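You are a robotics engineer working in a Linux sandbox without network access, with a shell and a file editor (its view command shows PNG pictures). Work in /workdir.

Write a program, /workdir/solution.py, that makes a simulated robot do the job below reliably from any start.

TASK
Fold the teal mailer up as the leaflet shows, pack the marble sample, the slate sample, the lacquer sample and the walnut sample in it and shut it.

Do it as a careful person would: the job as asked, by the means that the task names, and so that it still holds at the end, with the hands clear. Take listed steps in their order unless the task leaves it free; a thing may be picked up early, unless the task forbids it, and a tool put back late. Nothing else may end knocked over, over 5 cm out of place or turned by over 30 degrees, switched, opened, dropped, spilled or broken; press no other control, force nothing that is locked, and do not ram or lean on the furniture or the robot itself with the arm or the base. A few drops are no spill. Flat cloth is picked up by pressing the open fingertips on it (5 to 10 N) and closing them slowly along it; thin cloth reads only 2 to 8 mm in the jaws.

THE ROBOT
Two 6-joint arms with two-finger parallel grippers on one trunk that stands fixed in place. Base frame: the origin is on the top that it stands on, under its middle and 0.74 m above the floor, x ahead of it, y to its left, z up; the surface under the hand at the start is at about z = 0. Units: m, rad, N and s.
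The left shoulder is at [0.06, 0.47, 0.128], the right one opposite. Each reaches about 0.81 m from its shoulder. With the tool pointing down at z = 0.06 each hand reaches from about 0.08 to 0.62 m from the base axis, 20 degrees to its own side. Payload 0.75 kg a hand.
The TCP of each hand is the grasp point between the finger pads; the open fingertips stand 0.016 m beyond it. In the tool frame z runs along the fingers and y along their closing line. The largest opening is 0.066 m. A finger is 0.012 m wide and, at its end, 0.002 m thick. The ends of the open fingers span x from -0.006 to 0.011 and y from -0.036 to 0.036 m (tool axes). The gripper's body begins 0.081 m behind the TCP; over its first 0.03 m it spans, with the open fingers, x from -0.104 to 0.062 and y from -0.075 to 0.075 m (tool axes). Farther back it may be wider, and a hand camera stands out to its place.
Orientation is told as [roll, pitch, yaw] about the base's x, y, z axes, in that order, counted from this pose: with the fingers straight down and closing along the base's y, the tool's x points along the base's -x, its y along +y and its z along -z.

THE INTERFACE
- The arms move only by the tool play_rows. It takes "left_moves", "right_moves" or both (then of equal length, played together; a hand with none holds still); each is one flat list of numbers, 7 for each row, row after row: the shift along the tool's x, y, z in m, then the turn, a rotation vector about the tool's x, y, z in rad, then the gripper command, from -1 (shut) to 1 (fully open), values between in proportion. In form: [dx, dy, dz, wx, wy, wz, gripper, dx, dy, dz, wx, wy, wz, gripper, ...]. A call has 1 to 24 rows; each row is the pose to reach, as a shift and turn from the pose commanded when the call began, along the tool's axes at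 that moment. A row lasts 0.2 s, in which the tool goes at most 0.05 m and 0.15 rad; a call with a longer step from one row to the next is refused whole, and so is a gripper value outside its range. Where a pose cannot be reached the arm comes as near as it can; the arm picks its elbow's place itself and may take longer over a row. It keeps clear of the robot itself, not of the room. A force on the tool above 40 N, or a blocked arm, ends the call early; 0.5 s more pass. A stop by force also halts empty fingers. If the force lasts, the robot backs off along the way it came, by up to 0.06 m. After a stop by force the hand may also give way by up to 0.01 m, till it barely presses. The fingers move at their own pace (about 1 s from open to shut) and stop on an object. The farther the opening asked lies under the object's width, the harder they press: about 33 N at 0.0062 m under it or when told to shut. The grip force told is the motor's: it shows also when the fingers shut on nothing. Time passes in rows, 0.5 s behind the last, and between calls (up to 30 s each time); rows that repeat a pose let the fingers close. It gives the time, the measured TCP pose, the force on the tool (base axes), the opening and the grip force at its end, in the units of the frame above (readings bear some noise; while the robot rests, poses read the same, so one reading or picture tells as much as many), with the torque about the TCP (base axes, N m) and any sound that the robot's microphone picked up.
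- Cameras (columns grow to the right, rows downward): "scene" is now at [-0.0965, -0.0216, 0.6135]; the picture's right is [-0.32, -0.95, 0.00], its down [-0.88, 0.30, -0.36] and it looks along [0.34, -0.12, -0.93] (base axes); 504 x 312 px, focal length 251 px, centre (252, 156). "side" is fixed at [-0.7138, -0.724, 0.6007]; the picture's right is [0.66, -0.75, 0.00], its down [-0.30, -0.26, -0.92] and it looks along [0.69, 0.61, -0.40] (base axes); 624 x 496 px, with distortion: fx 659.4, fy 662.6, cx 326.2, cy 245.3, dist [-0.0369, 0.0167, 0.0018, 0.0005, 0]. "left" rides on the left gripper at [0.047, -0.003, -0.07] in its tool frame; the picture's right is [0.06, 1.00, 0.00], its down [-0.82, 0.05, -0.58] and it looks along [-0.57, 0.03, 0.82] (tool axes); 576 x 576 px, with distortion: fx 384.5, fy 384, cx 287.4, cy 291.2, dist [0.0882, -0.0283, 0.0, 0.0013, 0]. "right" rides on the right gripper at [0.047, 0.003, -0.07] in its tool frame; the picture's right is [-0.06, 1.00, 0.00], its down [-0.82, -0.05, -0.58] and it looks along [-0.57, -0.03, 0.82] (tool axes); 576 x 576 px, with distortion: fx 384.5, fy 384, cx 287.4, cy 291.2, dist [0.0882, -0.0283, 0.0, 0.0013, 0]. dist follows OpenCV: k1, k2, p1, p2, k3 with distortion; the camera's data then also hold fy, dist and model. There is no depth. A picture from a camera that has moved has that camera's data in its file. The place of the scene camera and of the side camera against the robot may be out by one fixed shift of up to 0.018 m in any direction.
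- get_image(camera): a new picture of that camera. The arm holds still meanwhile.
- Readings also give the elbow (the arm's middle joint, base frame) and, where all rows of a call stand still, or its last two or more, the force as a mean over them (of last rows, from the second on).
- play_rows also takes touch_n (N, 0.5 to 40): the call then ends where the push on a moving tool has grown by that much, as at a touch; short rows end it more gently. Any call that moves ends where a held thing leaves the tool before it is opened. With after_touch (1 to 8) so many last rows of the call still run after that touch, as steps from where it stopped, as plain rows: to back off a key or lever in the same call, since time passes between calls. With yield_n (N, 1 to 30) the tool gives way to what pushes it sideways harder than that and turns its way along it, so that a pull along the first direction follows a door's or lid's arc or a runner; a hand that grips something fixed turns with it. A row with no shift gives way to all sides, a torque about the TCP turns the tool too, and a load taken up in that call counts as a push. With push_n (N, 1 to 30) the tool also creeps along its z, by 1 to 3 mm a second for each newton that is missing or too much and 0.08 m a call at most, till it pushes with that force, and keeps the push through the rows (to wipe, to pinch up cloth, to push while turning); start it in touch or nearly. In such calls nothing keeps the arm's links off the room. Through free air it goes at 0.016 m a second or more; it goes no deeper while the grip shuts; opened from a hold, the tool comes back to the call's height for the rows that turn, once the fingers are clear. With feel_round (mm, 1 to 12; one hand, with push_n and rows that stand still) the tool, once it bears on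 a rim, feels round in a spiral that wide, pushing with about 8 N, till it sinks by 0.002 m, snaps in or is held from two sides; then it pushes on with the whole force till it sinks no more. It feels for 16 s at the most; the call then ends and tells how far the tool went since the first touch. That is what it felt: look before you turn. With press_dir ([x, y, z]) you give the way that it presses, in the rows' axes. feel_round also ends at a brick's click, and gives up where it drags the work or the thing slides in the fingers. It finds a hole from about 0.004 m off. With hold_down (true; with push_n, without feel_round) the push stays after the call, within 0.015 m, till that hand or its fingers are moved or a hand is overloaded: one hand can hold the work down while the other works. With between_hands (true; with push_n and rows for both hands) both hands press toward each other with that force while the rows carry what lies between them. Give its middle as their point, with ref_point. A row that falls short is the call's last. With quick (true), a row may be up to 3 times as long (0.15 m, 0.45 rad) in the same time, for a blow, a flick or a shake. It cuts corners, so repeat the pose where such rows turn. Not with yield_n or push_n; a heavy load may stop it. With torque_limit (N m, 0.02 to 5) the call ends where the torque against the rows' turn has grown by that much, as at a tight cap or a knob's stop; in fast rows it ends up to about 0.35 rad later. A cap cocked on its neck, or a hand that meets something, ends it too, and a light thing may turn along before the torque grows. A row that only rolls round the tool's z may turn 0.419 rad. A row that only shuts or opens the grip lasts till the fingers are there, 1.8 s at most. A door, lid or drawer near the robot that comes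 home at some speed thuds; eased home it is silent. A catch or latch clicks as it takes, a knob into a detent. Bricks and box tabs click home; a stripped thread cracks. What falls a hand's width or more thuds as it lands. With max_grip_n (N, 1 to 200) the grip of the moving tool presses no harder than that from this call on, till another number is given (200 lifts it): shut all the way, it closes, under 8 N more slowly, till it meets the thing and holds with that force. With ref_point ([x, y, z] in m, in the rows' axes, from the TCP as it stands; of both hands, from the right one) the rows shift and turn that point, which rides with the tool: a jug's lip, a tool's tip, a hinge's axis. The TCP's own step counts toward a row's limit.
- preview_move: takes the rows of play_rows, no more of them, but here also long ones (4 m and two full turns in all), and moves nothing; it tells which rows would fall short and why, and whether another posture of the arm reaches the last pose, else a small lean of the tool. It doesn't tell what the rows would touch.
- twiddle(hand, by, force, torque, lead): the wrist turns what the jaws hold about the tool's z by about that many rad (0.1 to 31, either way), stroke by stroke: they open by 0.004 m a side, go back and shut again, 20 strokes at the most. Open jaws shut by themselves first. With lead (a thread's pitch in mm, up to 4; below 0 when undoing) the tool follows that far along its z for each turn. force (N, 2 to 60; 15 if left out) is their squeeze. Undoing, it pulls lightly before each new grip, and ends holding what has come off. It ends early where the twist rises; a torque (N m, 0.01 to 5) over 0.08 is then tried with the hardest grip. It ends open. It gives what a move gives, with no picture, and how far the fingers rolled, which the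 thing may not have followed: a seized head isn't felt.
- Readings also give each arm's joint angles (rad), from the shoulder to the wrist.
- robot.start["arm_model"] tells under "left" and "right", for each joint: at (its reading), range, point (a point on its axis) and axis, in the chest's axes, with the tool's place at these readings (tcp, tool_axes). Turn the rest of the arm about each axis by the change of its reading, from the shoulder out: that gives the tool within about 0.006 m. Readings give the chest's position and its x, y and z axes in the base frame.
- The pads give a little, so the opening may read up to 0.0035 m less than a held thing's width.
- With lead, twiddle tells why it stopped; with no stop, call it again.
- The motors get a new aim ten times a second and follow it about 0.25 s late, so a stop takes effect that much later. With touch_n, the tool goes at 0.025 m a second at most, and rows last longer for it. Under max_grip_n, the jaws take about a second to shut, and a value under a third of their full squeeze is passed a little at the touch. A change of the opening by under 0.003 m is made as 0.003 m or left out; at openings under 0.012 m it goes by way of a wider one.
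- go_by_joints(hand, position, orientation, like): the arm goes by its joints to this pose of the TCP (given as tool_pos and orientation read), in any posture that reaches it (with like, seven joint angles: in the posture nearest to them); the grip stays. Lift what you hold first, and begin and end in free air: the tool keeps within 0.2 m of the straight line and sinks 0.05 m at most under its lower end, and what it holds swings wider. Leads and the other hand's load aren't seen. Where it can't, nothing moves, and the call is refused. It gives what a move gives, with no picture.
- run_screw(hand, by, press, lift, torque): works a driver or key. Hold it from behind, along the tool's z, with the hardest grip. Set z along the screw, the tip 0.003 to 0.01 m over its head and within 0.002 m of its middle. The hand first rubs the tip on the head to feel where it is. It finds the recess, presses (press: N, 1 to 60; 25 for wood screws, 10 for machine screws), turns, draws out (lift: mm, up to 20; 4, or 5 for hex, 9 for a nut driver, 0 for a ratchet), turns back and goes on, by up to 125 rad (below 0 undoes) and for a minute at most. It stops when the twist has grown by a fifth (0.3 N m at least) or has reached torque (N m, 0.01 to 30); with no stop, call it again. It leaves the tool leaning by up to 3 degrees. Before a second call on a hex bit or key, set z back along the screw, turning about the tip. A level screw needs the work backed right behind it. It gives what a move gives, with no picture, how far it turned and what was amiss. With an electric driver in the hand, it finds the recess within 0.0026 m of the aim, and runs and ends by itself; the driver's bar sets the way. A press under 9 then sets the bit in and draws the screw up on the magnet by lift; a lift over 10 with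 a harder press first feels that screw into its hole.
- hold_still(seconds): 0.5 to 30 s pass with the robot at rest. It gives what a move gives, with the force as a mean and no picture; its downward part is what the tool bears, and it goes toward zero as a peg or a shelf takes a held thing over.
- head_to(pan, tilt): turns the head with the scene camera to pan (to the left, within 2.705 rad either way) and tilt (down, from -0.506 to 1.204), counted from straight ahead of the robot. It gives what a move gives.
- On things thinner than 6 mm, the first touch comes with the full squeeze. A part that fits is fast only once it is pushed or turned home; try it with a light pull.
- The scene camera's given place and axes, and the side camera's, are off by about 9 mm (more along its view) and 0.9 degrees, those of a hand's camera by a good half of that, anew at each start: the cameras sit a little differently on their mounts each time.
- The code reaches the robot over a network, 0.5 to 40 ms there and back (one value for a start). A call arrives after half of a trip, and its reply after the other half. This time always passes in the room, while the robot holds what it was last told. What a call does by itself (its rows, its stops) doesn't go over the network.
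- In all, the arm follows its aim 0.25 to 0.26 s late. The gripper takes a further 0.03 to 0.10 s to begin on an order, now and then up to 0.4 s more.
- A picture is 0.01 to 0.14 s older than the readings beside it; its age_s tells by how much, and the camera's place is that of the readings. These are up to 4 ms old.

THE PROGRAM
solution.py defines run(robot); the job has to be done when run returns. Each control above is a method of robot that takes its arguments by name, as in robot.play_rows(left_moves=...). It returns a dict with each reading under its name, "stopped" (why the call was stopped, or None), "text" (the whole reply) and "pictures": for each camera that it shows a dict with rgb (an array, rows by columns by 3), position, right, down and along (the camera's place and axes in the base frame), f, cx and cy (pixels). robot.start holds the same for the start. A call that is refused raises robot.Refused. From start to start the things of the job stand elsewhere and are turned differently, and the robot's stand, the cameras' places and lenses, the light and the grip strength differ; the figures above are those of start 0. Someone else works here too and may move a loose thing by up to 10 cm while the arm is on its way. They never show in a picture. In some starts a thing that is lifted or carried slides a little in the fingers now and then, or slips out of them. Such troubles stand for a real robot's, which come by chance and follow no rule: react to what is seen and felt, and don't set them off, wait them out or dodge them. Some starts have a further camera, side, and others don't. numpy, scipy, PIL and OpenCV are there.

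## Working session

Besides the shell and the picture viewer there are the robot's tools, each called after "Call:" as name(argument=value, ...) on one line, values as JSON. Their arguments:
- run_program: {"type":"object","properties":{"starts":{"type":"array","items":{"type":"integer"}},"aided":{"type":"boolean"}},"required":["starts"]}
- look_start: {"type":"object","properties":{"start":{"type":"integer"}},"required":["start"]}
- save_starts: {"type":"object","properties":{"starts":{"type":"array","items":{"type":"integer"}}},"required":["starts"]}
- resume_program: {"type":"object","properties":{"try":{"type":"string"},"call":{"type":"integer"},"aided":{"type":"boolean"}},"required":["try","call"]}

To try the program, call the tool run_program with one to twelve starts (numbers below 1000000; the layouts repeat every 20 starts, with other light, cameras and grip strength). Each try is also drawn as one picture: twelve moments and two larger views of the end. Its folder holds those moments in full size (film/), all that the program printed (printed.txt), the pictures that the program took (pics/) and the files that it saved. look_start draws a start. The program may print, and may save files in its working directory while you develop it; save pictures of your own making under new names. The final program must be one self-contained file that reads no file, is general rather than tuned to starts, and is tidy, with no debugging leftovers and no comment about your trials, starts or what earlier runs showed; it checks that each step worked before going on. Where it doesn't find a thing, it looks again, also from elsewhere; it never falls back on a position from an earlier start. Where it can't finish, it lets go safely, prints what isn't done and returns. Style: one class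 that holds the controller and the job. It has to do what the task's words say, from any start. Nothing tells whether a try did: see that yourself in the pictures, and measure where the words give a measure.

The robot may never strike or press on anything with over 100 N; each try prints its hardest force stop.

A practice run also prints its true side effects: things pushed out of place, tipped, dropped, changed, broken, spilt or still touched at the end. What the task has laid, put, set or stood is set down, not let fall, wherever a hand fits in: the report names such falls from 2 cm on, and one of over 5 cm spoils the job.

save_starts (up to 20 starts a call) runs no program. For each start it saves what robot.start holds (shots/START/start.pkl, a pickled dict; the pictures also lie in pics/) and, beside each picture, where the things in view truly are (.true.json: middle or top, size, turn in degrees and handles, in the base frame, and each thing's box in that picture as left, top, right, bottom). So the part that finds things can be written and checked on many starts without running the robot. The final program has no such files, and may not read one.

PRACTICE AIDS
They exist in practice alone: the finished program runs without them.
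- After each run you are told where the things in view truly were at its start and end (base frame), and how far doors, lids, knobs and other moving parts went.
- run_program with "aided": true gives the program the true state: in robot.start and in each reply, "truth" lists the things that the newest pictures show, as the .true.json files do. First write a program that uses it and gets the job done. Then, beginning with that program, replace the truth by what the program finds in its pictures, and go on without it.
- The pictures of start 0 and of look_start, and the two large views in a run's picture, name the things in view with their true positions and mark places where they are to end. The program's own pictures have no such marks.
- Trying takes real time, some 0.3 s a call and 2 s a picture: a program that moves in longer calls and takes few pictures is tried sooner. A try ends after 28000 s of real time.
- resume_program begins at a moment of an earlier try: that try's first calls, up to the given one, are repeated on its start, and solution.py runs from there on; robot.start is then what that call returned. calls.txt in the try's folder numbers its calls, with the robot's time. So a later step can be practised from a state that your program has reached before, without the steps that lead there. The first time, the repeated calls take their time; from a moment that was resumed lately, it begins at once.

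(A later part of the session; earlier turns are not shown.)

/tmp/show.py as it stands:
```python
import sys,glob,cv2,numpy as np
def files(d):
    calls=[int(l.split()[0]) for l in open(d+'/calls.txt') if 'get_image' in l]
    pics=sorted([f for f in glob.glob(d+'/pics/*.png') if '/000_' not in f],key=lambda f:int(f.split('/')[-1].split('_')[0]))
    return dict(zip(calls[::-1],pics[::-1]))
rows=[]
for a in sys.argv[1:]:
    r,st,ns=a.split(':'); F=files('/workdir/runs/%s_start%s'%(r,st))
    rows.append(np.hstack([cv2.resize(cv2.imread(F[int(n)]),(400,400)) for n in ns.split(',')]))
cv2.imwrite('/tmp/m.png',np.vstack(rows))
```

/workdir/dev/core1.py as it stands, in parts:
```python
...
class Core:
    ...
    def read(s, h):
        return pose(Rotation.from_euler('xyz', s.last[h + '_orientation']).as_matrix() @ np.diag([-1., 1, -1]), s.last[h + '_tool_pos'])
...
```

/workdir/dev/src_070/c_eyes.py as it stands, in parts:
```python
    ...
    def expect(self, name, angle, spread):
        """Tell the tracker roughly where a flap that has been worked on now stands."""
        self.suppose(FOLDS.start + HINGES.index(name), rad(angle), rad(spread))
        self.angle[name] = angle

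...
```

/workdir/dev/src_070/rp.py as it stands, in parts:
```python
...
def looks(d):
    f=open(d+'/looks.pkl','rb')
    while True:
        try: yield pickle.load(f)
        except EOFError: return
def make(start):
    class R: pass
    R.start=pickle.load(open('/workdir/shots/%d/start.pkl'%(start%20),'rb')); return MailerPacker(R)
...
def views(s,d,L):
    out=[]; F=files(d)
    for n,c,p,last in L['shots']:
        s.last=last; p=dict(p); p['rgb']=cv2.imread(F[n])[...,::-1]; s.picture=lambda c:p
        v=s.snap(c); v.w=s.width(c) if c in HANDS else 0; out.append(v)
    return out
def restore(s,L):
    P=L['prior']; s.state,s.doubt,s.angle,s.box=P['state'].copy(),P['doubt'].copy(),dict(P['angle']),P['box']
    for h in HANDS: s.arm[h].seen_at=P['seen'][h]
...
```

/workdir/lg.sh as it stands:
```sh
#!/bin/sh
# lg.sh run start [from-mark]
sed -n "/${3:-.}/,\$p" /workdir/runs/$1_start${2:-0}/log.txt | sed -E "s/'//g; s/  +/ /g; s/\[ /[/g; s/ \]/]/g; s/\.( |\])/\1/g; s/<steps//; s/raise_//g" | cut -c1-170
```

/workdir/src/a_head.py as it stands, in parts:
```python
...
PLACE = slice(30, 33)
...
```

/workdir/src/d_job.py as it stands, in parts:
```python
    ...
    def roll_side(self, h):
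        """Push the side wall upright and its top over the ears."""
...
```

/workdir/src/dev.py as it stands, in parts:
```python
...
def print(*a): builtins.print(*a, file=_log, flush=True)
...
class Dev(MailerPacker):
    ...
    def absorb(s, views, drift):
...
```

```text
truly, at the start (base frame, m): teal mailer middle [0.112, 0.177, 0.002], turned -117.0 degrees; marble sample middle [0.001, -0.223, 0.014], turned -75.0 degrees; teal mailer inside top [0.115, 0.175, 0.003], turned -117.0 degrees; slate sample middle [0.109, -0.279, 0.014], turned -75.0 degrees; lacquer sample middle [0.017, -0.299, 0.014], turned -81.0 degrees; walnut sample middle [0.093, -0.203, 0.014], turned -81.0 degrees; blue pyjama top middle [0.324, -0.4, 0.029], its own corners (two of the hem, then the upper outer ends) [[0.372, -0.42, 0.002], [0.306, -0.414, 0.001], [0.238, -0.42, 0.001], [0.389, -0.362, 0.001]], the middle of its top edge [0.269, -0.385, 0.022], 20% lying open; fingertip towel middle [0.454, 0.679, 0.019], its own corners [[0.475, 0.755, 0.003], [0.546, 0.674, 0.003], [0.334, 0.617, 0.003], [0.465, 0.736, 0.029]], 33% lying open; teal mailer left inner wall middle [0.201, 0.355, 0.002], turned to 0.0 degrees (shut 90.0, open 0.0); fingertip towel middle [0.28, 0.71, 0.023], its own corners [[0.336, 0.695, 0.003], [0.292, 0.608, 0.003], [0.227, 0.621, 0.003], [0.358, 0.745, 0.003]], 27% lying open; teal mailer left wall top middle [0.186, 0.324, 0.002], turned to 0.0 degrees (shut 90.0, open 0.0); teal mailer left back ear middle [0.249, 0.245, 0.002], turned to 0.0 degrees (shut 90.0, open 0.0); mailer leaflet middle [0.533, 0.17, 0.133], turned -74.0 degrees; teal mailer left lid wing middle [0.327, 0.193, 0.002], turned to 0.0 degrees (shut 90.0, open 0.0); teal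 mailer left outer wall middle [0.17, 0.293, 0.002], turned to 0.0 degrees (shut 90.0, open 0.0); sample board middle [0.055, -0.251, 0.005], turned -78.0 degrees
truly, at the end (base frame, m): teal mailer middle [0.24, 0.072, 0.002], turned -92.0 degrees; marble sample middle [0.278, 0.107, 0.011], turned -3.0 degrees; teal mailer inside top [0.244, 0.072, 0.003], turned -92.0 degrees; slate sample middle [0.278, 0.035, 0.011], turned -2.0 degrees; lacquer sample middle [0.222, 0.11, 0.011], turned -2.0 degrees; walnut sample middle [0.219, 0.036, 0.011], turned -3.0 degrees; blue pyjama top middle [0.324, -0.4, 0.029], its own corners (two of the hem, then the upper outer ends) [[0.372, -0.42, 0.002], [0.306, -0.414, 0.001], [0.238, -0.42, 0.001], [0.389, -0.362, 0.001]], the middle of its top edge [0.269, -0.385, 0.022], 20% lying open; teal mailer left wall top middle [0.243, 0.168, 0.065], turned to 81.8 degrees (shut 90.0, open 0.0); teal mailer left back ear middle [0.276, 0.167, 0.031], turned to 89.6 degrees (shut 90.0, open 0.0); teal mailer left outer wall middle [0.243, 0.171, 0.033], turned to 89.6 degrees (shut 90.0, open 0.0); teal mailer left inner wall middle [0.243, 0.164, 0.035], turned to 97.5 degrees (shut 90.0, open 0.0); teal mailer left lid wing middle [0.243, 0.16, 0.039], turned to 89.1 degrees (shut 90.0, open 0.0); fingertip towel middle [0.28, 0.71, 0.023], its own corners [[0.336, 0.695, 0.003], [0.292, 0.608, 0.003], [0.227, 0.621, 0.003], [0.358, 0.745, 0.003]], 27% lying open; teal mailer left front ear middle [0.208, 0.169, 0.032], turned to 89.5 degrees (shut 90.0, open 0.0); fingertip towel middle [0.454, 0.679, 0.019], its own corners [[0.475, 0.755, 0.003], [0.546, 0.674, 0.003], [0.334, 0.617, 0.003], [0.465, 0.736, 0.029]], 33%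 lying open; mailer leaflet middle [0.533, 0.17, 0.133], turned -74.0 degrees
truly, parts that move: teal mailer left inner wall turns from 90 (shut) to 0 (open) degrees: 0 at the start, 0 to 122.4 on the way, 97.5 at the end; teal mailer left wall top turns from 90 (shut) to 0 (open) degrees: 0 at the start, -1 to 98.3 on the way, 81.8 at the end; teal mailer left back ear turns from 90 (shut) to 0 (open) degrees: 0 at the start, -16 to 156.8 on the way, 89.6 at the end; teal mailer left lid wing turns from 90 (shut) to 0 (open) degrees: 0 at the start, 0 to 156.6 on the way, 89.1 at the end; teal mailer left outer wall turns from 90 (shut) to 0 (open) degrees: 0 at the start, -0.1 to 90.6 on the way, 89.6 at the end; teal mailer right back ear turns from 90 (shut) to 0 (open) degrees: 0 at the start, -36.4 to 158 on the way, 89.6 at the end; teal mailer back wall turns from 90 (shut) to 0 (open) degrees: -0 at the start, -0 to 149.5 on the way, 90.8 at the end; teal mailer right outer wall turns from 90 (shut) to 0 (open) degrees: 0 at the start, -0.1 to 91 on the way, 89.6 at the end

start 123: the program ran to its end; ended at 1157 s after 833 calls; force stops 1, the hardest at 40 N; side effects: none; picture: runs/081_start123/film.png
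truly, at the start (base frame, m): teal mailer middle [0.12, 0.161, 0.002], turned -106.0 degrees; marble sample middle [0.151, -0.228, 0.014], turned 0.0 degrees; teal mailer inside top [0.124, 0.16, 0.003], turned -106.0 degrees; slate sample middle [0.233, -0.138, 0.014], turned 0.0 degrees; lacquer sample middle [0.229, -0.232, 0.014], turned -6.0 degrees; walnut sample middle [0.155, -0.135, 0.014], turned -6.0 degrees; mailer leaflet middle [0.522, 0.028, 0.133], turned -106.0 degrees; teal mailer tuck flap middle [0.382, 0.086, 0.002], turned to -0.0 degrees (shut 90.0, open 0.0); teal mailer lid middle [0.298, 0.11, 0.002], turned to -0.0 degrees (shut 90.0, open 0.0); teal mailer right lid wing middle [0.268, 0.004, 0.002], turned to 0.0 degrees (shut 90.0, open 0.0); teal mailer back wall middle [0.21, 0.135, 0.002], turned to -0.0 degrees (shut 90.0, open 0.0); teal mailer left lid wing middle [0.329, 0.216, 0.002], turned to 0.0 degrees (shut 90.0, open 0.0); teal mailer right back ear middle [0.175, 0.018, 0.002], turned to 0.0 degrees (shut 90.0, open 0.0); blue pyjama top middle [0.324, -0.4, 0.029], its own corners (two of the hem, then the upper outer ends) [[0.372, -0.42, 0.002], [0.306, -0.414, 0.001], [0.238, -0.42, 0.001], [0.389, -0.362, 0.001]], the middle of its top edge [0.269, -0.385, 0.022], 20% lying open; teal mailer left back ear middle [0.242, 0.253, 0.002], turned to 0.0 degrees (shut 90.0, open 0.0); sample board middle [0.192, -0.183, 0.005], turned -3.0 degrees
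truly, at the end (base frame, m): teal mailer middle [0.239, 0.063, 0.002], turned -90.0 degrees; marble sample middle [0.277, 0.099, 0.011], turned 0.0 degrees; teal mailer inside top [0.243, 0.063, 0.003], turned -90.0 degrees; slate sample middle [0.278, 0.028, 0.011], turned 1.0 degrees; lacquer sample middle [0.219, 0.097, 0.011], turned 1.0 degrees; walnut sample middle [0.213, 0.029, 0.011], turned 1.0 degrees; blue pyjama top middle [0.324, -0.4, 0.029], its own corners (two of the hem, then the upper outer ends) [[0.372, -0.42, 0.002], [0.306, -0.414, 0.001], [0.238, -0.42, 0.001], [0.389, -0.362, 0.001]], the middle of its top edge [0.269, -0.385, 0.022], 20% lying open; teal mailer left wall top middle [0.239, 0.159, 0.065], turned to 78.9 degrees (shut 90.0, open 0.0); teal mailer left back ear middle [0.273, 0.159, 0.031], turned to 89.6 degrees (shut 90.0, open 0.0); teal mailer left outer wall middle [0.239, 0.162, 0.033], turned to 89.7 degrees (shut 90.0, open 0.0); teal mailer left inner wall middle [0.239, 0.155, 0.035], turned to 100.3 degrees (shut 90.0, open 0.0); fingertip towel middle [0.28, 0.71, 0.023], its own corners [[0.336, 0.695, 0.003], [0.292, 0.608, 0.003], [0.227, 0.621, 0.003], [0.358, 0.745, 0.003]], 27% lying open; teal mailer left lid wing middle [0.24, 0.151, 0.039], turned to 89.1 degrees (shut 90.0, open 0.0); fingertip towel middle [0.454, 0.679, 0.019], its own corners [[0.475, 0.755, 0.003], [0.546, 0.674, 0.003], [0.334, 0.617, 0.003], [0.464, 0.736, 0.029]], 33% lying open; teal mailer left front ear middle [0.205, 0.158, 0.032], turned to 89.6 degrees (shut 90.0, open 0.0); sample board middle [0.192, -0.183, 0.005], turned -3.0 degrees
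truly, parts that move: teal mailer tuck flap turns from 90 (shut) to 0 (open) degrees: -0 at the start, -1.4 to 120.9 on the way, 88.1 at the end; teal mailer lid turns from 90 (shut) to 0 (open) degrees: -0 at the start, -6 to 91.5 on the way, 91.5 at the end; teal mailer right lid wing turns from 90 (shut) to 0 (open) degrees: 0 at the start, 0 to 156.7 on the way, 89.1 at the end; teal mailer back wall turns from 90 (shut) to 0 (open) degrees: -0 at the start, -0 to 149.9 on the way, 91.2 at the end; teal mailer left lid wing turns from 90 (shut) to 0 (open) degrees: 0 at the start, 0 to 156.2 on the way, 89.1 at the end; teal mailer right back ear turns from 90 (shut) to 0 (open) degrees: 0 at the start, -36.3 to 153.3 on the way, 89.6 at the end; teal mailer left back ear turns from 90 (shut) to 0 (open) degrees: 0 at the start, -17.1 to 156.1 on the way, 89.6 at the end; teal mailer right outer wall turns from 90 (shut) to 0 (open) degrees: 0 at the start, -0.1 to 90.7 on the way, 89.6 at the end
```

```bash
cd /workdir
python3 st.py 081 | cut -c1-210; ./lg.sh 081 125 'MARK fold_in_the_right_ears' | cut -c1-150 | head -60
```

```text
081_start111 pry rb22 fw14 ri27 li25 | sweep 86 91 86 93 83 82 | pinch  p13.6 l8.4** d8.8 | p13.8 l8.4** d9.0 | straighten 1 | maxF 35
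      !! 506 roll<roll_side stopped in row 6 (left hand): the force on the tool passed its limit at 40 N (the readings are from after the stop)
081_start112 pry rb18 fw15 ri24 li23 | sweep 86 92 86 83 84 82 | pinch  p14.0 l8.7** d9.2 | p14.0 l9.5 p14.0 l8.7** d9.0 | straighten 1 | maxF 39
      !! 335 roll<roll_side stopped in row 3 (right hand): the force on the tool passed its limit at 40 N (the readings are from after the stop)
081_start113 pry rb20 fw16 ri22 li23 | sweep 85 92 88 83 83 83 | pinch  p13.4 l8.4** d9.2 | p13.7 l8.6** d9.1 | straighten 1 | maxF 25
      route park<contents right cost 1.2 ends 24 111
081_start116 pry rb21 fw13 ri22 li21 | sweep 86 91 84 82 82 82 | pinch  p13.5** l8.7 | p13.5 l8.6** d9.1 | straighten 1 | maxF 27
      route approach<sweep left cost 1.1 ends 31 5
081_start120 pry rb20 fw15 ri26 li21 | sweep 88 91 87 81 82 84 | pinch  p13.9 l9.4 p14.5 l8.7** d9.4 | p14.1 l8.8** d9.2 | straighten 1 | maxF 36
      !! 340 roll<roll_side stopped in row 5 (right hand): the force on the tool passed its limit at 40 N (the readings are from after the stop)
081_start121 pry rb22 fw15 ri23 li22 | sweep 86 92 83 86 83 82 | pinch  p14.5 l8.6 d8.9 p14.2 l8.3 d8.6 p14.2 l8.3 d8.6 p14.2 l8.3 d8.6 p14.2 l8.6 d8.9 p14.2 l8.6 d8.9 p13.9 l8.6** d9.2 | p13.9** l8.6 | straigh
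      Trying to fold the right wall: the right wall springs open again.
081_start123 pry rb22 0 fw14 ri23 li19 | sweep 88 90 86 85 82 83 | pinch  p13.0 l8.4** d8.8 | p13.2 l8.4** d9.0 | straighten 1 | maxF 27
      !! 200 pry<raise_front_wall stopped in row 2 (left hand): the force on the tool passed its limit at 40 N (the readings are from after the stop)
081_start125 pry rb19 fw15 ri23 | sweep 86 91 | pinch  | | straighten 1 | maxF 38
      !! 356 roll<roll_side stopped in row 6 (right hand): the force on the tool passed its limit at 40 N (the readings are from after the stop)
      !! 359 roll<roll_side stopped in row 3 (right hand): the force on the tool passed its limit at 40 N (the readings are from after the stop)
      !! 360 roll<roll_side stopped in row 3 (right hand): the force on the tool passed its limit at 40 N (the readings are from after the stop)
      !! 370 reach<pinch_side stopped in row 1 (right hand): the force on the tool passed its limit at 43 N (the readings are from after the stop)
      Trying to fold the right wall: the right hand has run into something.
      route park<regroup left cost 1.0 ends 19 50
      RAW out of reach, approached as far as the arm can: row 12 (row 12: the arm would meet the robot's body; short by 0.014 m and 0.105 rad) / right_tool_
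      !! 387 approach<grip_front_wall left hand short: row 12 (row 12: the arm would meet the robot's body; short by 0.014 m and 0.105 rad)
      Trying to fold the right wall: the left hand cannot get there.
      RAW out of reach, approached as far as the arm can: row 20 (row 20: the arm would meet the robot's body; short by 0.009 m and 0.052 rad) / right_tool_
      !! 401 approach<grip_front_wall left hand short: row 20 (row 20: the arm would meet the robot's body; short by 0.009 m and 0.052 rad)
      Trying to fold the right wall: the left hand cannot get there.
      RAW out of reach, approached as far as the arm can: row 13 (row 13: the arm would meet the robot's body; short by 0.013 m and 0.105 rad) / right_tool_
      !! 416 approach<grip_front_wall left hand short: row 13 (row 13: the arm would meet the robot's body; short by 0.013 m and 0.105 rad)
      Trying to fold the right wall: the left hand cannot get there.
      Not done: fold the right wall; fold in the left ears; fold the left wall; bring the mailer to the samples; pack the marble sample; pack the slate samp
081_start128 pry rb22 fw16 ri26 li22 | sweep 87 93 86 83 83 82 | pinch  p13.4** l8.9 | p13.9 l9.1** d8.9 | straighten 1 | maxF 35
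081_start135 pry rb21 fw14 ri24 li11 li21 | sweep 88 93 86 84 83 85 | pinch  p13.4 l8.5** d8.8 | p13.3 l8.5** d8.8 | straighten 1 | maxF 29
      !! 99 slide<lay_straight stopped in row 4 (right hand): the force on the tool passed its limit at 40 N (the readings are from after the stop)
081_start137 pry rb19 fw15 ri25 li22 | sweep 88 93 89 85 83 83 | pinch  p13.5 l8.3** d8.9 | p13.5 l8.3** d8.9 | straighten 1 | maxF 37
      !! 350 roll<roll_side stopped in row 5 (right hand): the force on the tool passed its limit at 40 N (the readings are from after the stop)
081_start138 pry rb22 fw15 ri24 li21 | sweep 85 92 87 84 82 83 | pinch  p13.3 l8.6** d9.4 | p14.0** l8.6 | straighten 1 | maxF 25
      route approach<sweep left cost 1.2 ends 27 4
      Trying to pack the walnut sample: the sample is not in the jaws.
MARK fold_in_the_right_ears call 289 t 421.7
L 295 approach<pry [253 207 -1] e [-0.6 -0.5 -0.3] s72 r79 rfe 91(-8) 
 bear bear<pry z 1.0 r tip [-21.4 -218.8 26.7] err [0 -0.2 -0.1] F 12 w 64.2
 at 302 slid r tip [-19 -212.2 27] err [2.9 0.4 0.2] F 18 w 65.3
 at 303 slid r tip [-18.7 -211 26.9] err [3.2 -0.4 0.1] F 18 w 65.3
 at 304 slid r tip [-18.7 -210.8 26.9] err [3.2 -2.2 0.1] F 23 w 65.3
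 at 305 slid r tip [-18.3 -209.7 27.3] err [3.6 -3.1 0.5] F 31 w 66.0
L 310 pry<start_side [254 211 0] e [-0.4 -1.2 -0.2] s72 r83 riwa 23(-3) rfe 91(-8) 
L 313 carry<hold_for [271 192 -1] e [0.5 0.7 -0.5] s77 rfe 91(-8) 
L 320 approach<straighten_back_wall [271 191 0] e [-0.4 0.4 -0.4] s74 r67 
L 326 straighten_back_wall<start_side [271 192 0] e [-0.2 1.3 -0.3] s75 r82 bwa 89(+1) 
L 330 approach<start_side [271 192 0] e [-0.4 0.4 -0.5] s76 r79 
 at 336 (0, 6, 42) r tip [-15.7 -201 31.4] err [2.3 1.7 -1.6] F 4 w 0.0
 at 337 (20, 11, 50) r tip [-16.9 -170.8 68.4] err [1.2 0.8 -1.5] F 7 w 0.0
 at 338 (50, 12, 52) r tip [-20.2 -126.3 91.3] err [-2 0 -3.5] F 8 w 0.0
 at 339 (70, 12, 52) r tip [-20.7 -92.5 94.8] err [-2.4 0.2 -3.9] F 8 w 0.0
L 343 start_side<fold_side [272 194 0] e [0.1 -1.2 -0.5] s74 r92 riwa 37(-6) rowa 28(+0) rfe 91(-6) 
 at 352 (45, 2, 26) r tip [-22.6 -156 37] err [-3.1 0.4 -6.6] F 3 w 21.3
 at 353 (70, 4, 28) r tip [-21.6 -130.1 52.2] err [-1.5 -0.2 -6.8] F 6 w 24.2
 at 354 (90, 10, 30) r tip [-22.6 -106.9 56] err [-2.5 -2.3 -7] F 15 w 24.0
 at 355 (90, 45, 35) r tip [-19.8 -103.4 55.6] err [0.3 -4.6 -5.5] F 33 w 24.2
 !! 356 roll<roll_side stopped in row 6 (right hand): the force on the tool passed its limit at 40 N (the readings are from after the stop)
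 at 357 (90, 70, 35) r tip [-17.9 -100.6 55.8] err [2.2 -6 -1.5] F 32 w 24.0
 at 358 (90, 90, 35) r tip [-15.5 -99.4 53.7] err [4.5 -6.1 4] F 37 w 29.3
 !! 359 roll<roll_side stopped in row 3 (right hand): the force on the tool passed its limit at 40 N (the readings are from after the stop)
 !! 360 roll<roll_side stopped in row 3 (right hand): the force on the tool passed its limit at 40 N (the readings are from after the stop)
 at 361 (90, 90, 35) r tip [-6 -96.1 50] err [13.7 -5.7 6.8] F 31 w 37.4
L 363 roll_side<fold_side [283 211 6] e [1.2 0.4 -0.2] s76 rwat -2(+92) rowa 91(-7) rfe 128(-44) rbe 119(-35) 
 at 364 (90, 89, 37) r tip [-2.4 -102.7 58.7] err [14.5 -12.2 8.1] F 20 w 23.8
 at 365 (90, 88, 42) r tip [6.5 -101.3 64.7] err [18.9 -13.5 15.3] F 28 w 23.1
 at 366 (90, 88, 50) r tip [21.4 -97.9 67.5] err [31.3 -16.7 34.3] F 38 w 33.7
 at 367 (90, 90, 68) r tip [20.3 -94.2 68.1] err [29.2 -6.7 35.3] F 18 w 23.1
 !! 370 reach<pinch_side stopped in row 1 (right hand): the force on the tool passed its limit at 43 N (the readings are from after the stop)
Trying to fold the right wall: the right hand has run into something.
L 379 regroup [283 238 12] e [-2.8 2.7 -0.5] s12 l61 r62 rwat 28(+39) rfe 91(-6) rowa 84(+2) riwa 34(+6) fwa 87(-3) rbe 89(-3) lowa 5(-6) TILT 10
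 route park<regroup left cost 1.0 ends 19 50
L 385 regroup [62 415 56] e [-219.3 741.6 46.5] s0 rwat 26(+42) rowa 71(+15) riwa 34(+6) rfe 90(-6) bwa 80(+13) TILT 30
 RAW out of reach, approached as far as the arm can: row 12 (row 12: the arm would meet the robots body; short by 0.014 m and 0.105 rad) / right_tool_
 !! 387 approach<grip_front_wall left hand short: row 12 (row 12: the arm would meet the robots body; short by 0.014 m and 0.105 rad)
Trying to fold the right wall: the left hand cannot get there.
L 393 regroup [62 415 56] e [-218.3 741.3 47.1] s0 l6 r50 rwat 26(+31) rowa 71(-5) riwa 34(+9) rfe 90(-6) bwa 80(+13) TILT 30
L 399 regroup [62 415 56] e [-219.1 741.2 47.7] s0 rwat 26(+31) rowa 72(-7) riwa 34(+9) rfe 90(-6) bwa 80(+13) TILT 31
 RAW out of reach, approached as far as the arm can: row 20 (row 20: the arm would meet the robots body; short by 0.009 m and 0.052 rad) / right_tool_
 !! 401 approach<grip_front_wall left hand short: row 20 (row 20: the arm would meet the robots body; short by 0.009 m and 0.052 rad)
Trying to fold the right wall: the left hand cannot get there.
L 407 regroup [62 415 56] e [-219.2 740.5 48] s0 l6 r50 rwat 25(+26) rowa 72(-17) riwa 34(+10) rfe 90(-6) bwa 80(+13) TILT 31
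L 414 regroup [62 415 56] e [-218.8 740.5 48.2] s0 rwat 25(+25) rowa 72(-17) riwa 34(+10) rfe 90(-6) bwa 79(+13) TILT 31
 RAW out of reach, approached as far as the arm can: row 13 (row 13: the arm would meet the robots body; short by 0.013 m and 0.105 rad) / right_tool_
 !! 416 approach<grip_front_wall left hand short: row 13 (row 13: the arm would meet the robots body; short by 0.013 m and 0.105 rad)
Trying to fold the right wall: the left hand cannot get there.
MARK fold_the_right_wall call 417 t 613.5
MARK take_the_hands_away call 424 t 628.1
Not done: fold the right wall; fold in the left ears; fold the left wall; bring the mailer to the samples; pack the marble sample; pack the slate samp
```

```bash
cd /workdir; cat > /tmp/knots.py <<'EOF'
import sys,glob,re
for run in sys.argv[2:]:
  for d in sorted(glob.glob('/workdir/runs/%s_start*'%run)):
    out=''; h=sys.argv[1]
    for l in open(d+'/log.txt'):
        m=re.match(r'  at \d+ \((\d+), (\d+), (\d+)\) (.) tip \[(.*?)\] err \[(.*?)\] F (\d+)',l)
        if m and m[4]==h and int(m[3])<=35:
            e=[float(x) for x in m[6].split()]; out+=' %+3.0f%+3.0f F%-2s|'%(e[1]*(1 if h=='r' else -1),e[2],m[7])
        if 'roll<roll_side stopped' in l and '(%s'%h in l: out+='!'
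        m=re.match(r'L \d+ roll_side.*? e \[(.*?)\] s\d+(.*)',l)
        if m and out and not out.endswith('\n'): print(d[14:].replace('_start','_').ljust(8),out,re.sub(r'\([-+]\d+\)','',m[2]).strip()[:50]); out=''
EOF
echo 'knots: 45 | 70 | 90,10 | 90,45 | 90,70 | 90,90 | end   (err inward, z)'; python3 /tmp/knots.py r 081; python3 /tmp/knots.py l 081
```

```text
knots: 45 | 70 | 90,10 | 90,45 | 90,70 | 90,90 | end   (err inward, z)
081_111    -0 -3 F4 |  -2 -2 F7 |  -3 -2 F18|  -2 -3 F19|  -4 -2 F29|  -0 +1 F24|  -1 -7 F17| rowa 89 rwat 98 rfe 89 riwa 44 rbe 90
081_112    +0 -3 F4 |  +0 -2 F6 |  -1 -1 F15|  -0 -1 F20|  -1 -1 F23|  -2 +4 F39|!  +2 +1 F9 | rwat 83 rfe 91 rowa 87 riwa 47
081_113    +0 +0 F2 |  +0 +2 F8 |  +0 +1 F12|  +1 +0 F15|  +0 -6 F15|  +2 -7 F16|  +1 -6 F17| rowa 89 rfe 90 rwat 98 riwa 44 rbe 89 bwa 86
081_116    -0 -3 F4 |  +0 -0 F6 |  +0 -0 F11|  +1 -1 F17|  +1 -4 F15|  +2 -5 F18|  +1 -7 F17| rowa 89 rfe 89 rwat 98 riwa 46
081_120    -0 -2 F3 |  +0 -0 F6 |  -1 -1 F15|  -0 -3 F17|  -3 -2 F28|  -3 +3 F36|!  -4 +7 F35| rwat 85 rowa 91 rfe 109 riwa 24 rbe 107
081_121    -0 -1 F3 |  -0 +2 F7 |  +1 +2 F7 |  +0 +1 F17|  +1 -5 F16|  +3 -4 F18|  +3 -5 F16| rfe 89 rowa 86 rwat 73 riwa 66 rbe 89
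081_121    -0 -6 F19|  +2 -9 F17|  +1 -7 F17| rowa 89 rfe 90 rwat 89 riwa 70 rbe 89
081_123    +1 -4 F4 |  +2 +1 F7 |  +1 +0 F12|  -0 -0 F16|  +1 -7 F11|  +2 -6 F16|  +2 -6 F16| rfe 89 rowa 89 rwat 98 riwa 42
081_125    +0 -7 F3 |  -0 -7 F6 |  -2 -7 F15|  -5 -6 F33|!  -6 -2 F32|  -6 +4 F37|!!  -6 +7 F31| rwat -2 rowa 91 rfe 128 rbe 119
081_128    +1 -4 F4 |  +0 -1 F6 |  -1 -2 F17|  -1 -2 F20|  -2 -1 F25|  -3 +3 F35|  +1 +2 F25| rowa 89 rfe 90 rwat 98 riwa 46
081_135    +2 -0 F3 |  -0 -1 F6 |  -2 -2 F19|  -2 -4 F18|  +1 -3 F17|  +1 +0 F22|  -0 -5 F21| rowa 89 rfe 90 rwat 98 riwa 44
081_137    +1 -3 F4 |  -0 -1 F7 |  +0 -1 F14|  +0 -2 F16|  -1 -2 F26|  -2 +3 F37|!  +2 +0 F9 | rwat 86 rowa 87 rfe 90 riwa 44
081_138    +1 -2 F2 |  +0 -2 F6 |  -2 -2 F15|  -1 -2 F20|  -0 -2 F21|  +1 -3 F20|  +3 -7 F17| rowa 87 rfe 89 rwat 83 riwa 55 rbe 89
081_111    -0 -2 F4 |  +1 -3 F5 |  -2 -1 F11|  -5 +0 F24|  -3 -1 F26|!  -1 -1 F19|  +0 -1 F18| lowa 89 lwat 98 lfe 90 liwa 46 lbe 90
081_112    +1 -2 F5 |  -0 -1 F4 |  +1 -0 F6 |  -1 -0 F17|  +0 -5 F14|  +2 -4 F19|  +2 -7 F19| lfe 89 lowa 88 lwat 86 liwa 54 lbe 89
081_113    +2 +1 F3 |  +2 +1 F4 |  +1 +2 F5 |  +1 +0 F15|  +2 -5 F12|  +2 -4 F21|  +2 -7 F15| lfe 89 lowa 88 lwat 89 liwa 52
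081_116    -0 -1 F4 |  +1 +0 F3 |  +2 +2 F3 |  +2 +3 F17|  +2 -1 F14|  +4 -2 F18|  +4 -4 F20| lowa 89 lwat 98 lfe 90 liwa 50 lbe 90
081_120    +2 -2 F5 |  +2 +0 F3 |  +2 +1 F5 |  +1 +0 F15|  +1 -6 F9 |  +3 -5 F15|  +2 -6 F17| lowa 88 lfe 89 lwat 87 liwa 55
081_121    +1 -1 F4 |  +1 -1 F5 |  -0 -0 F10|  -2 -0 F18|  +1 -5 F12|  +3 -6 F15|  +2 -7 F16| lfe 90 lowa 89 lwat 98 liwa 44 lbe 90
081_123    +1 +0 F4 |  +0 +0 F4 |  +2 +2 F3 |  +1 +2 F17|  +1 -3 F12|  +2 -1 F20|  +4 -2 F21| lowa 87 lwat 78 lfe 89 liwa 62 lbe 89
081_128    +2 +0 F2 |  +2 -0 F4 |  +1 +0 F5 |  -1 +1 F17|  +0 -4 F12|  +1 -3 F18|  +1 -5 F18| lowa 89 lfe 90 lwat 98 liwa 47
081_135    +2 +0 F3 |  +3 -1 F4 |  +1 -0 F5 |  -1 +0 F20|  +1 -2 F15|  +3 -3 F19|  +4 -4 F20| lfe 90 lowa 89 lwat 98 liwa 44 lbe 90
081_137    +2 +0 F3 |  +2 -0 F4 |  +0 +0 F7 |  -1 +1 F16|  +0 -3 F14|  +2 -3 F20|  +3 -6 F16| lfe 90 lowa 89 lwat 98 liwa 44
081_138    +3 -1 F2 |  +2 -0 F4 |  +2 -0 F6 |  +0 +0 F17|  +1 -3 F14|  +2 -3 F20|  +4 -7 F17| lfe 90 lowa 89 lwat 98 liwa 42
```

```bash
cd /workdir; cat > /tmp/tcorner.py <<'EOF'
import sys; sys.argv=sys.argv[:1]+sys.argv[1:]
exec(open('/workdir/src/rp.py').read().split("if __name__")[0])
from multiprocessing import Pool
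def one(d):
    s=make(int(d.split('start')[1])); out=''; prev=None
    for L in looks(d):
        if L['who'].startswith('roll_side'):
            h='right' if L['prior']['angle']['left outer wall']<45 else 'left'; T=L['truth'][0]; names=[h+' '+n for n in('outer wall','wall top','inner wall')]
            restore(s,L); V=views(s,d,L); b0=s.state[PLACE].copy(); s.locked=set()
            s.expect(names[1],60,35); s.expect(names[2],45,10); s.absorb(V,L['prior']['drift'])
            out+='%s %s true %s est %s agree %.2f moved %s\n'%(d[14:],h[0],[round(T.get(n,-99)) for n in names],[round(s.angle[n]) for n in names],s.agreement['scene'],((s.state[PLACE]-b0)*(1000,1000,57.3)).round())
    return out
with Pool(2) as P: print(''.join(P.map(one,sorted(glob.glob('/workdir/runs/081_start*')+glob.glob('/workdir/runs/070_start1[03]')))))
EOF
OMP_NUM_THREADS=1 python3 /tmp/tcorner.py; python3 src/rp.py 081 125 343,363,379 sr
```

```text
070_start10 r true [90, 98, 39] est [87, 51, 45] agree 0.78 moved [0. 1. 0.]
070_start10 r true [89, 95, 66] est [87, 61, 45] agree 0.79 moved [0. 1. 0.]
070_start10 l true [87, 88, 45] est [89, 30, 45] agree 0.73 moved [ 0. -1. -0.]
070_start13 r true [87, 68, 65] est [84, 63, 45] agree 0.83 moved [1. 2. 0.]
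070_start13 r true [88, 48, 67] est [88, 54, 45] agree 0.86 moved [1. 3. 1.]
070_start13 r true [90, 60, 82] est [89, 57, 45] agree 0.82 moved [-0.  1.  0.]
070_start13 r true [91, 44, 86] est [91, 51, 45] agree 0.82 moved [1. 2. 0.]
081_start111 r true [89, 98, 44] est [81, 48, 45] agree 0.75 moved [1. 1. 1.]
081_start111 l true [89, 98, 46] est [90, 30, 45] agree 0.72 moved [-1. -2. -0.]
081_start112 r true [87, 83, 47] est [83, 25, 45] agree 0.76 moved [2. 4. 1.]
081_start112 l true [88, 86, 54] est [89, 29, 45] agree 0.77 moved [ 0. -1.  0.]
081_start113 r true [89, 98, 44] est [90, 47, 45] agree 0.80 moved [-0.  0. -0.]
081_start113 l true [88, 89, 52] est [89, 31, 45] agree 0.77 moved [-0. -0. -0.]
081_start116 r true [89, 98, 46] est [87, 50, 45] agree 0.77 moved [-0.  3. -0.]
081_start116 l true [89, 98, 50] est [90, 27, 45] agree 0.73 moved [-1. -3. -0.]
081_start120 r true [91, 85, 24] est [84, 37, 45] agree 0.73 moved [2. 7. 2.]
081_start120 l true [88, 87, 55] est [89, 27, 45] agree 0.79 moved [-0. -2. -0.]
081_start121 r true [86, 73, 66] est [83, 52, 45] agree 0.79 moved [1. 2. 0.]
081_start121 r true [89, 89, 70] est [89, 44, 45] agree 0.75 moved [ 0. -1.  0.]
081_start121 l true [89, 98, 44] est [89, 30, 45] agree 0.75 moved [-0. -0. -0.]
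081_start123 r true [89, 98, 42] est [85, 63, 45] agree 0.80 moved [-0.  1.  0.]
081_start123 l true [87, 78, 62] est [89, 31, 45] agree 0.78 moved [-1. -1.  0.]
081_start125 r true [91, -2, 36] est [84, 51, 45] agree 0.76 moved [10. 17.  6.]
081_start128 r true [89, 98, 46] est [83, 44, 45] agree 0.80 moved [1. 3. 1.]
081_start128 l true [89, 98, 47] est [90, 28, 45] agree 0.78 moved [-0. -1. -0.]
081_start135 r true [89, 98, 44] est [83, 47, 45] agree 0.85 moved [1. 1. 1.]
081_start135 l true [89, 98, 44] est [90, 28, 45] agree 0.78 moved [ 0. -3. -0.]
081_start137 r true [87, 86, 44] est [87, 59, 45] agree 0.78 moved [2. 4. 1.]
081_start137 l true [89, 98, 44] est [90, 30, 45] agree 0.74 moved [-0. -1. -0.]
081_start138 r true [87, 83, 55] est [88, 48, 45] agree 0.83 moved [0. 2. 0.]
081_start138 l true [89, 98, 42] est [90, 28, 45] agree 0.81 moved [-0. -2. -0.]

343 {'scene': 0.74, 'right': 0.92} {'right inner wall': (37, -6), 'front wall': (90, -4), 'right front ear': (91, -6)}
363 {'scene': 0.76} {'right wall top': (-2, 92), 'right outer wall': (91, -7), 'right front ear': (128, -44), 'right back ear': (119, -35)}
379 {'scene': 0.12, 'left': 0.61, 'right': 0.63} {'right wall top': (28, 39), 'right front ear': (91, -6), 'right inner wall': (34, 6), 'left outer wall': (5, -6)}
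```

View /tmp/m.png

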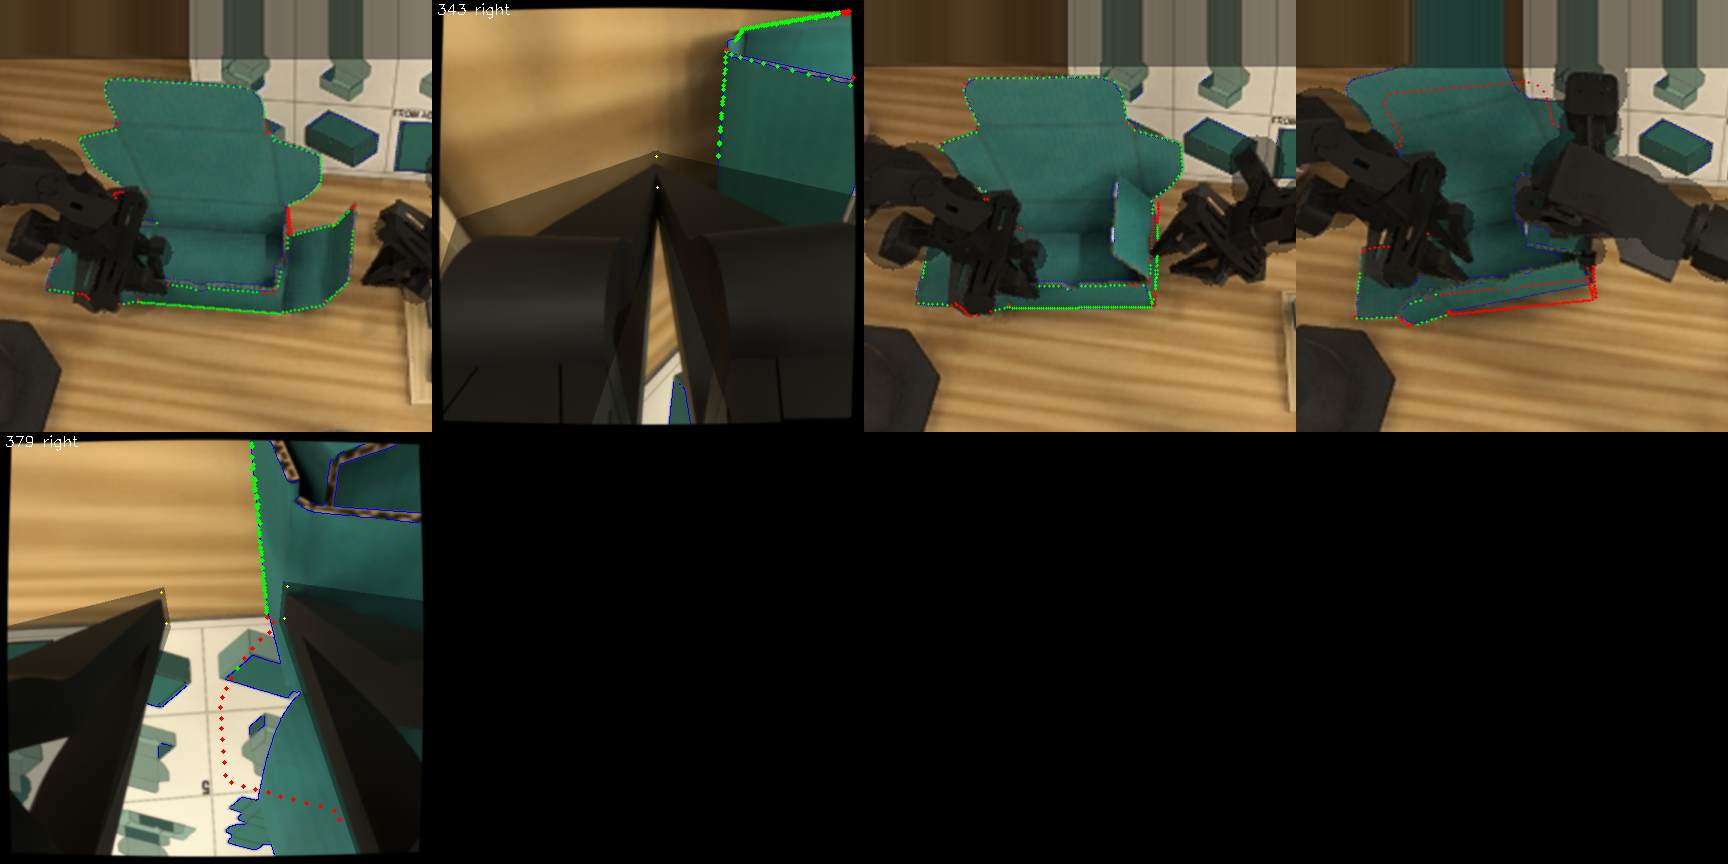

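```bash
cd /workdir; ./lg.sh 081 121 'MARK fold_in_the_right_ears' | sed -n '17,66p' | cut -c1-130 | grep -v 'trimmed\|pinched'; ./lg.sh 081 138 'MARK pack_the_lacq' | head -8; grep -h ' put ' runs/081*/log.txt | sed -E 's/.*err//' | awk '{printf "%s;", $0}' | sed 's/  */ /g'
```

```text
L 320 start_side<fold_side [270 191 -1] e [-4.2 0.9 -0.1] s68 r94 riwa 37(-6) rowa 28(+1) rfe 92(-7) 
 at 329 (45, 2, 26) r tip [-18.5 -156.5 43.2] err [0.8 -0.2 -0.6] F 3 w 22.8
 at 330 (70, 4, 28) r tip [-18.4 -129.9 61] err [1.5 -0.2 1.8] F 7 w 22.8
 at 331 (90, 10, 30) r tip [-18.9 -103.7 64.8] err [1 0.7 1.5] F 7 w 23.4
 at 332 (90, 45, 35) r tip [-19.1 -98.2 62.9] err [0.9 0.4 1.4] F 17 w 24.1
 at 333 (90, 70, 35) r tip [-21.4 -93.3 52.5] err [-1.4 1.3 -4.8] F 16 w 25.4
 at 334 (90, 90, 35) r tip [-22.5 -90.2 45.5] err [-2.5 3.1 -4.1] F 18 w 32.0
 at 335 (90, 90, 35) r tip [-23.7 -87.8 38] err [-3.6 2.8 -5] F 16 w 40.3
L 337 roll_side<fold_side [270 193 -1] e [-3.2 2.8 0.4] s78 rfe 89(-5) rowa 86(-3) rwat 73(+17) riwa 66(-30) rbe 89(-5) 
 at 338 (90, 89, 37) r tip [-24.7 -90.5 42.1] err [-7.3 0.3 -8.4] F 8 w 26.7
 at 339 (90, 88, 42) r tip [-22.8 -86.5 38.1] err [-9.9 1.4 -11.3] F 14 w 25.7
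 at 340 (90, 88, 50) r tip [-16 -79.9 22.1] err [-5.4 1.5 -11.1] F 17 w 37.0
 !! 341 roll<fold_side stopped in row 3 (right hand): the held thing left the tool
 at 342 (90, 90, 68) r tip [-10.9 -85.4 31.7] err [-1.2 2.9 -0.9] F 3 w 22.4
 at 347 level r tip [-13.3 -93.1 32.6] err [-3.6 1.9 0.1] F 16 w 8.6
 at 348 dragged r tip [-13.3 -93.3 26.2] err [-3.6 1.6 3.8] F 15 w 8.9
 at 356 level r tip [-12.4 -93.1 34.5] err [-2.8 1.9 1.9] F 16 w 8.3
 at 357 dragged r tip [-12.3 -93.3 26] err [-2.5 1.6 3.6] F 16 w 8.6
 at 365 level r tip [-11.8 -93.5 35.4] err [-2.1 1.4 2.9] F 14 w 8.3
 at 366 dragged r tip [-10.7 -93.6 26.2] err [-0.9 1.4 3.7] F 15 w 8.6
 at 374 level r tip [-10.8 -93.7 34.7] err [-1.2 1.2 2.2] F 13 w 8.3
 at 375 dragged r tip [-10.7 -93.7 25.9] err [-1 1.2 3.5] F 16 w 8.6
L 381 fold_side [268 194 -1] e [-4.2 3.5 0.2] s75 r82 riwa 72(-5) rfe 89(-5) rwat 42(+5) rowa 52(-2) 
Trying to fold the right wall: the right wall springs open again.
L 390 regroup [268 194 -1] e [-4.4 4.1 0.2] s73 l67 r86 riwa 72(-15) rwat 42(+15) 
L 395 regroup [270 194 -1] e [-3.2 4 0.1] s82 
L 398 approach<grip_front_wall [269 193 -1] e [-3.1 3.3 0.3] s79 l76 rfe 89(-5) 
L 404 grip_front_wall<hold_for [271 194 -1] e [-2.6 3.4 0.5] s81 bwa 85(-0) rfe 89(-5) 
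L 410 approach<roll_side [270 195 -1] e [-3.4 4 -0.1] s76 r68 rwat 42(+9) riwa 72(-11) rfe 89(-5) rbe 86(-2) 
 at 416 (90, 70, 35) r tip [-20.7 -95.1 51.1] err [-0.6 -0.3 -6.1] F 19 w 25.7
 at 417 (90, 90, 35) r tip [-23 -91.3 40.2] err [-3 2.1 -9.4] F 17 w 35.3
 at 418 (90, 90, 35) r tip [-23 -90 35.9] err [-3 0.8 -6.9] F 17 w 40.9
L 420 roll_side<fold_side [271 194 -1] e [-2.9 3.7 0.2] s75 rowa 89(+2) rfe 90(-7) rwat 89(+1) riwa 70(-34) rbe 89(-5) 
 at 421 (90, 89, 37) r tip [-22 -91.7 41.9] err [-4.7 -0.9 -8.6] F 4 w 25.7
 !! 422 roll<fold_side stopped in row 2 (right hand): the held thing left the tool
 at 423 (90, 88, 42) r tip [-14 -85.5 47.2] err [-1 2.1 -2.2] F 13 w 26.4
 at 424 (90, 88, 50) r tip [-9.8 -78.5 38.5] err [0.7 2.4 5.3] F 22 w 37.0
 !! 425 roll<fold_side stopped in row 5 (right hand): the held thing left the tool
 at 426 (90, 90, 68) r tip [-6.7 -84.5 35.1] err [2.9 3.7 2.4] F 15 w 21.5
 at 432 level r tip [-14 -92.2 34.8] err [-4.4 2.8 2.3] F 19 w 8.6
MARK pack_the_lacquer_sample call 637 t 891.9
B 638 scene w92 (2 -2 y-2) ?60 ?59 ?53 ?50
B 642 right w86 (2 1 y0) ?31
B 645 right ?61 w0 (-6 0 y-68)
 at 650 took q0 t0 h2.9 r tip [-98.3 -312.4 9.5] err [-0.2 2.3 1.6] F 3 w 0.0
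Trying to pack the walnut sample: the sample is not in the jaws.
L 656 regroup [238 70 2] e [3.3 -0.7 0.3] s84 l50 r50 
L 661 regroup [238 70 2] e [3 -0.8 -0.1] s84 
 [-3.9 2.2 0.4] F 1 w 39.2; [-1.9 0.6 -0.8] F 1 w 49.2; [-1.4 1.1 8. ] F 9 w 38.8; [0.8 0.7 1.8] F 2 w 48.8; [-0.9 1.9 0.1] F 2 w 39.2; [-1.9 0.8 1.3] F 2 w 49.3; [1. 1. 1.3] F 3 w 49.0; [0.9 1.1 3.1] F 3 w 49.0; [-1.6 1.9 2.3] F 2 w 49.3; [-0.3 0.4 3.3] F 1 w 49.1; [1.6 0.1 0. ] F 2 w 48.8; [0.2 0.4 3.4] F 2 w 48.8; [-1.4 0.9 0.4] F 1 w 39.3; [-1.6 1.1 0.6] F 2 w 49.2; [-1.9 0.4 0.1] F 6 w 39.0; [-0.4 -0.6 1.1] F 2 w 49.0; [-1.4 1.2 -0.1] F 2 w 49.5; [0.7 1.9 1.7] F 1 w 39.4; [ 1.7 -0.3 1.4] F 2 w 49.1; [0.6 3.2 5.3] F 7 w 39.3; [-1. 2.5 1.5] F 2 w 49.5; [-1.8 -0. 0.7] F 2 w 49.2; [-0.9 0.9 1.9] F 7 w 48.8; [1.8 2. 1.3] F 2 w 48.8; [-1.3 -1.3 -2. ] F 1 w 49.1; [-0.3 0.6 0.1] F 2 w 49.3; [ 0.4 -1.2 0.4] F 3 w 48.7; [-1.6 2.3 -0.8] F 3 w 48.9; [-1.2 0.5 2.6] F 2 w 49.2; [-0.7 -0.1 1.1] F 1 w 49.4; [0.1 0.4 0.8] F 3 w 49.0; [0.2 0.8 1. ] F 2 w 39.4; [-1.7 -0.6 0.1] F 2 w 49.2; [-1.3 0.5 -0.1] F 1 w 49.2; [-1. 0.5 3.9] F 2 w 49.0; [-0. -0.2 1.1] F 1 w 49.1; [-2.5 0.6 -0.3] F 2 w 49.2; [-2.4 1.7 0.8] F 3 w 49.2; [ 0.3 -0.4 0.3] F 2 w 48.8; [ 0.3 -0.1 0.6] F 4 w 48.8; [-1.7 0.3 -0.9] F 2 w 49.1; [0.8 0.7 1.5] F 1 w 49.1; [ 1.1 -1. -1.3] F 2 w 48.8; [-0.9 -2.9 -3.7] F 9 w 49.1;
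```

```bash
cd /workdir; python3 /tmp/show.py 081:138:642,645,656 ; ./lg.sh 081 138 'MARK pack_the_lacq' | sed -n '9,18p'; ./lg.sh 081 121 'MARK fold_in_the_right_ears' | sed -n '66,80p' | cut -c1-130 | grep -v 'trimmed\|pinched'; grep -h 'L .* roll_side' runs/081*/log.txt | sed -E 's/.* e (\[[^]]*\]).*/\1/' | tr '\n' ' '
```

```text
L 663 contents<arrived [238 70 2] e [3 -0.8 -0.1] s84 
 filled 3.23 m[29 37 11] t0 s[36 -35 11] t0 l[-25 34 11] t0
B 664 scene w92 (4 -3 y-2) ?60 ?57 ?52 ?51
B 671 right w90 (3 0 y-0)
B 676 right w87 (2 -1 y-4)
 at 682 took q2 t0 h4.0 r tip [-1 -277.1 7.2] err [-0.1 0.2 -1.8] F 2 w 49.5
L 687 approach<put [238 69 2] e [3.2 -0.8 0.1] s78 r54 
 at 692 put r tip [-23.7 -39 4.3] err [-0.9 -2.9 -3.7] F 9 w 49.1
L 698 contents<arrived [238 67 2] e [3.8 -0.2 0.1] s82 
 filled 4.34 m[29 36 11] t0 s[36 -35 11] t0 l[-25 34 11] t0 w[-25 -38 11] t0
 at 432 level r tip [-14 -92.2 34.8] err [-4.4 2.8 2.3] F 19 w 8.6
 at 433 dragged r tip [-14.4 -92.2 20.3] err [-4.5 2.7 -2.2] F 15 w 8.9
 at 440 level r tip [-12.2 -93.3 33.7] err [-2.6 1.7 1.2] F 18 w 8.6
 at 441 dragged r tip [-11.5 -93.2 26.7] err [-1.7 1.7 4.2] F 16 w 8.9
 at 449 level r tip [-12.2 -93.4 35.1] err [-2.6 1.5 2.6] F 19 w 8.6
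 !! 450 pinch_side<fold_side heard: click, click
 at 450 dragged r tip [-12 -93.3 25.2] err [-2.2 1.7 2.7] F 15 w 9.2
L 454 fold_side [273 195 -1] e [-2.7 3.4 0.2] s68 r87 rwat 79(+3) riwa 100(-2) 
MARK fold_the_right_wall call 455 t 631.3
L 465 approach<grip_front_wall [271 195 -1] e [-3.1 3.8 0.2] s75 r86 
L 471 grip_front_wall<hold_for [271 194 -1] e [-2.8 3.8 0.4] s70 
[1.8 3.4 0.3] [ 2.1  2.5 -0. ] [ 7.8 -3.6 -0.9] [ 6.5 -2.7 -0.3] [-1.2  2.7  0.9] [-0.5  1.4  0.5] [ 0.2 -0.3 -0. ] [0.6 1.  0.2] [-0.8 -1.  -0.3] [-0.8  1.  -0.5] [-3.2  2.8  0.4] [-2.9  3.7  0.2] [-2.7  2.1  0.2] [-0.3  5.6  0.6] [0.8 6.4 0.3] [ 1.2  0.4 -0.2] [1.3 5.4 0.6] [2.6 5.5 0.6] [1.6 1.  0. ] [1.4 1.3 0.1] [-2.3  0.7  0.1] [-1.9  1.6  0.2] [ 3.5 -0.5  0.1] [ 3.7 -0.1  0.1] Traceback (most recent call last):
  File "/tmp/show.py", line 9, in <module>
    rows.append(np.hstack([cv2.resize(cv2.imread(F[int(n)]),(400,400)) for n in ns.split(',')]))
                                                 ~^^^^^^^^
KeyError: 642
```

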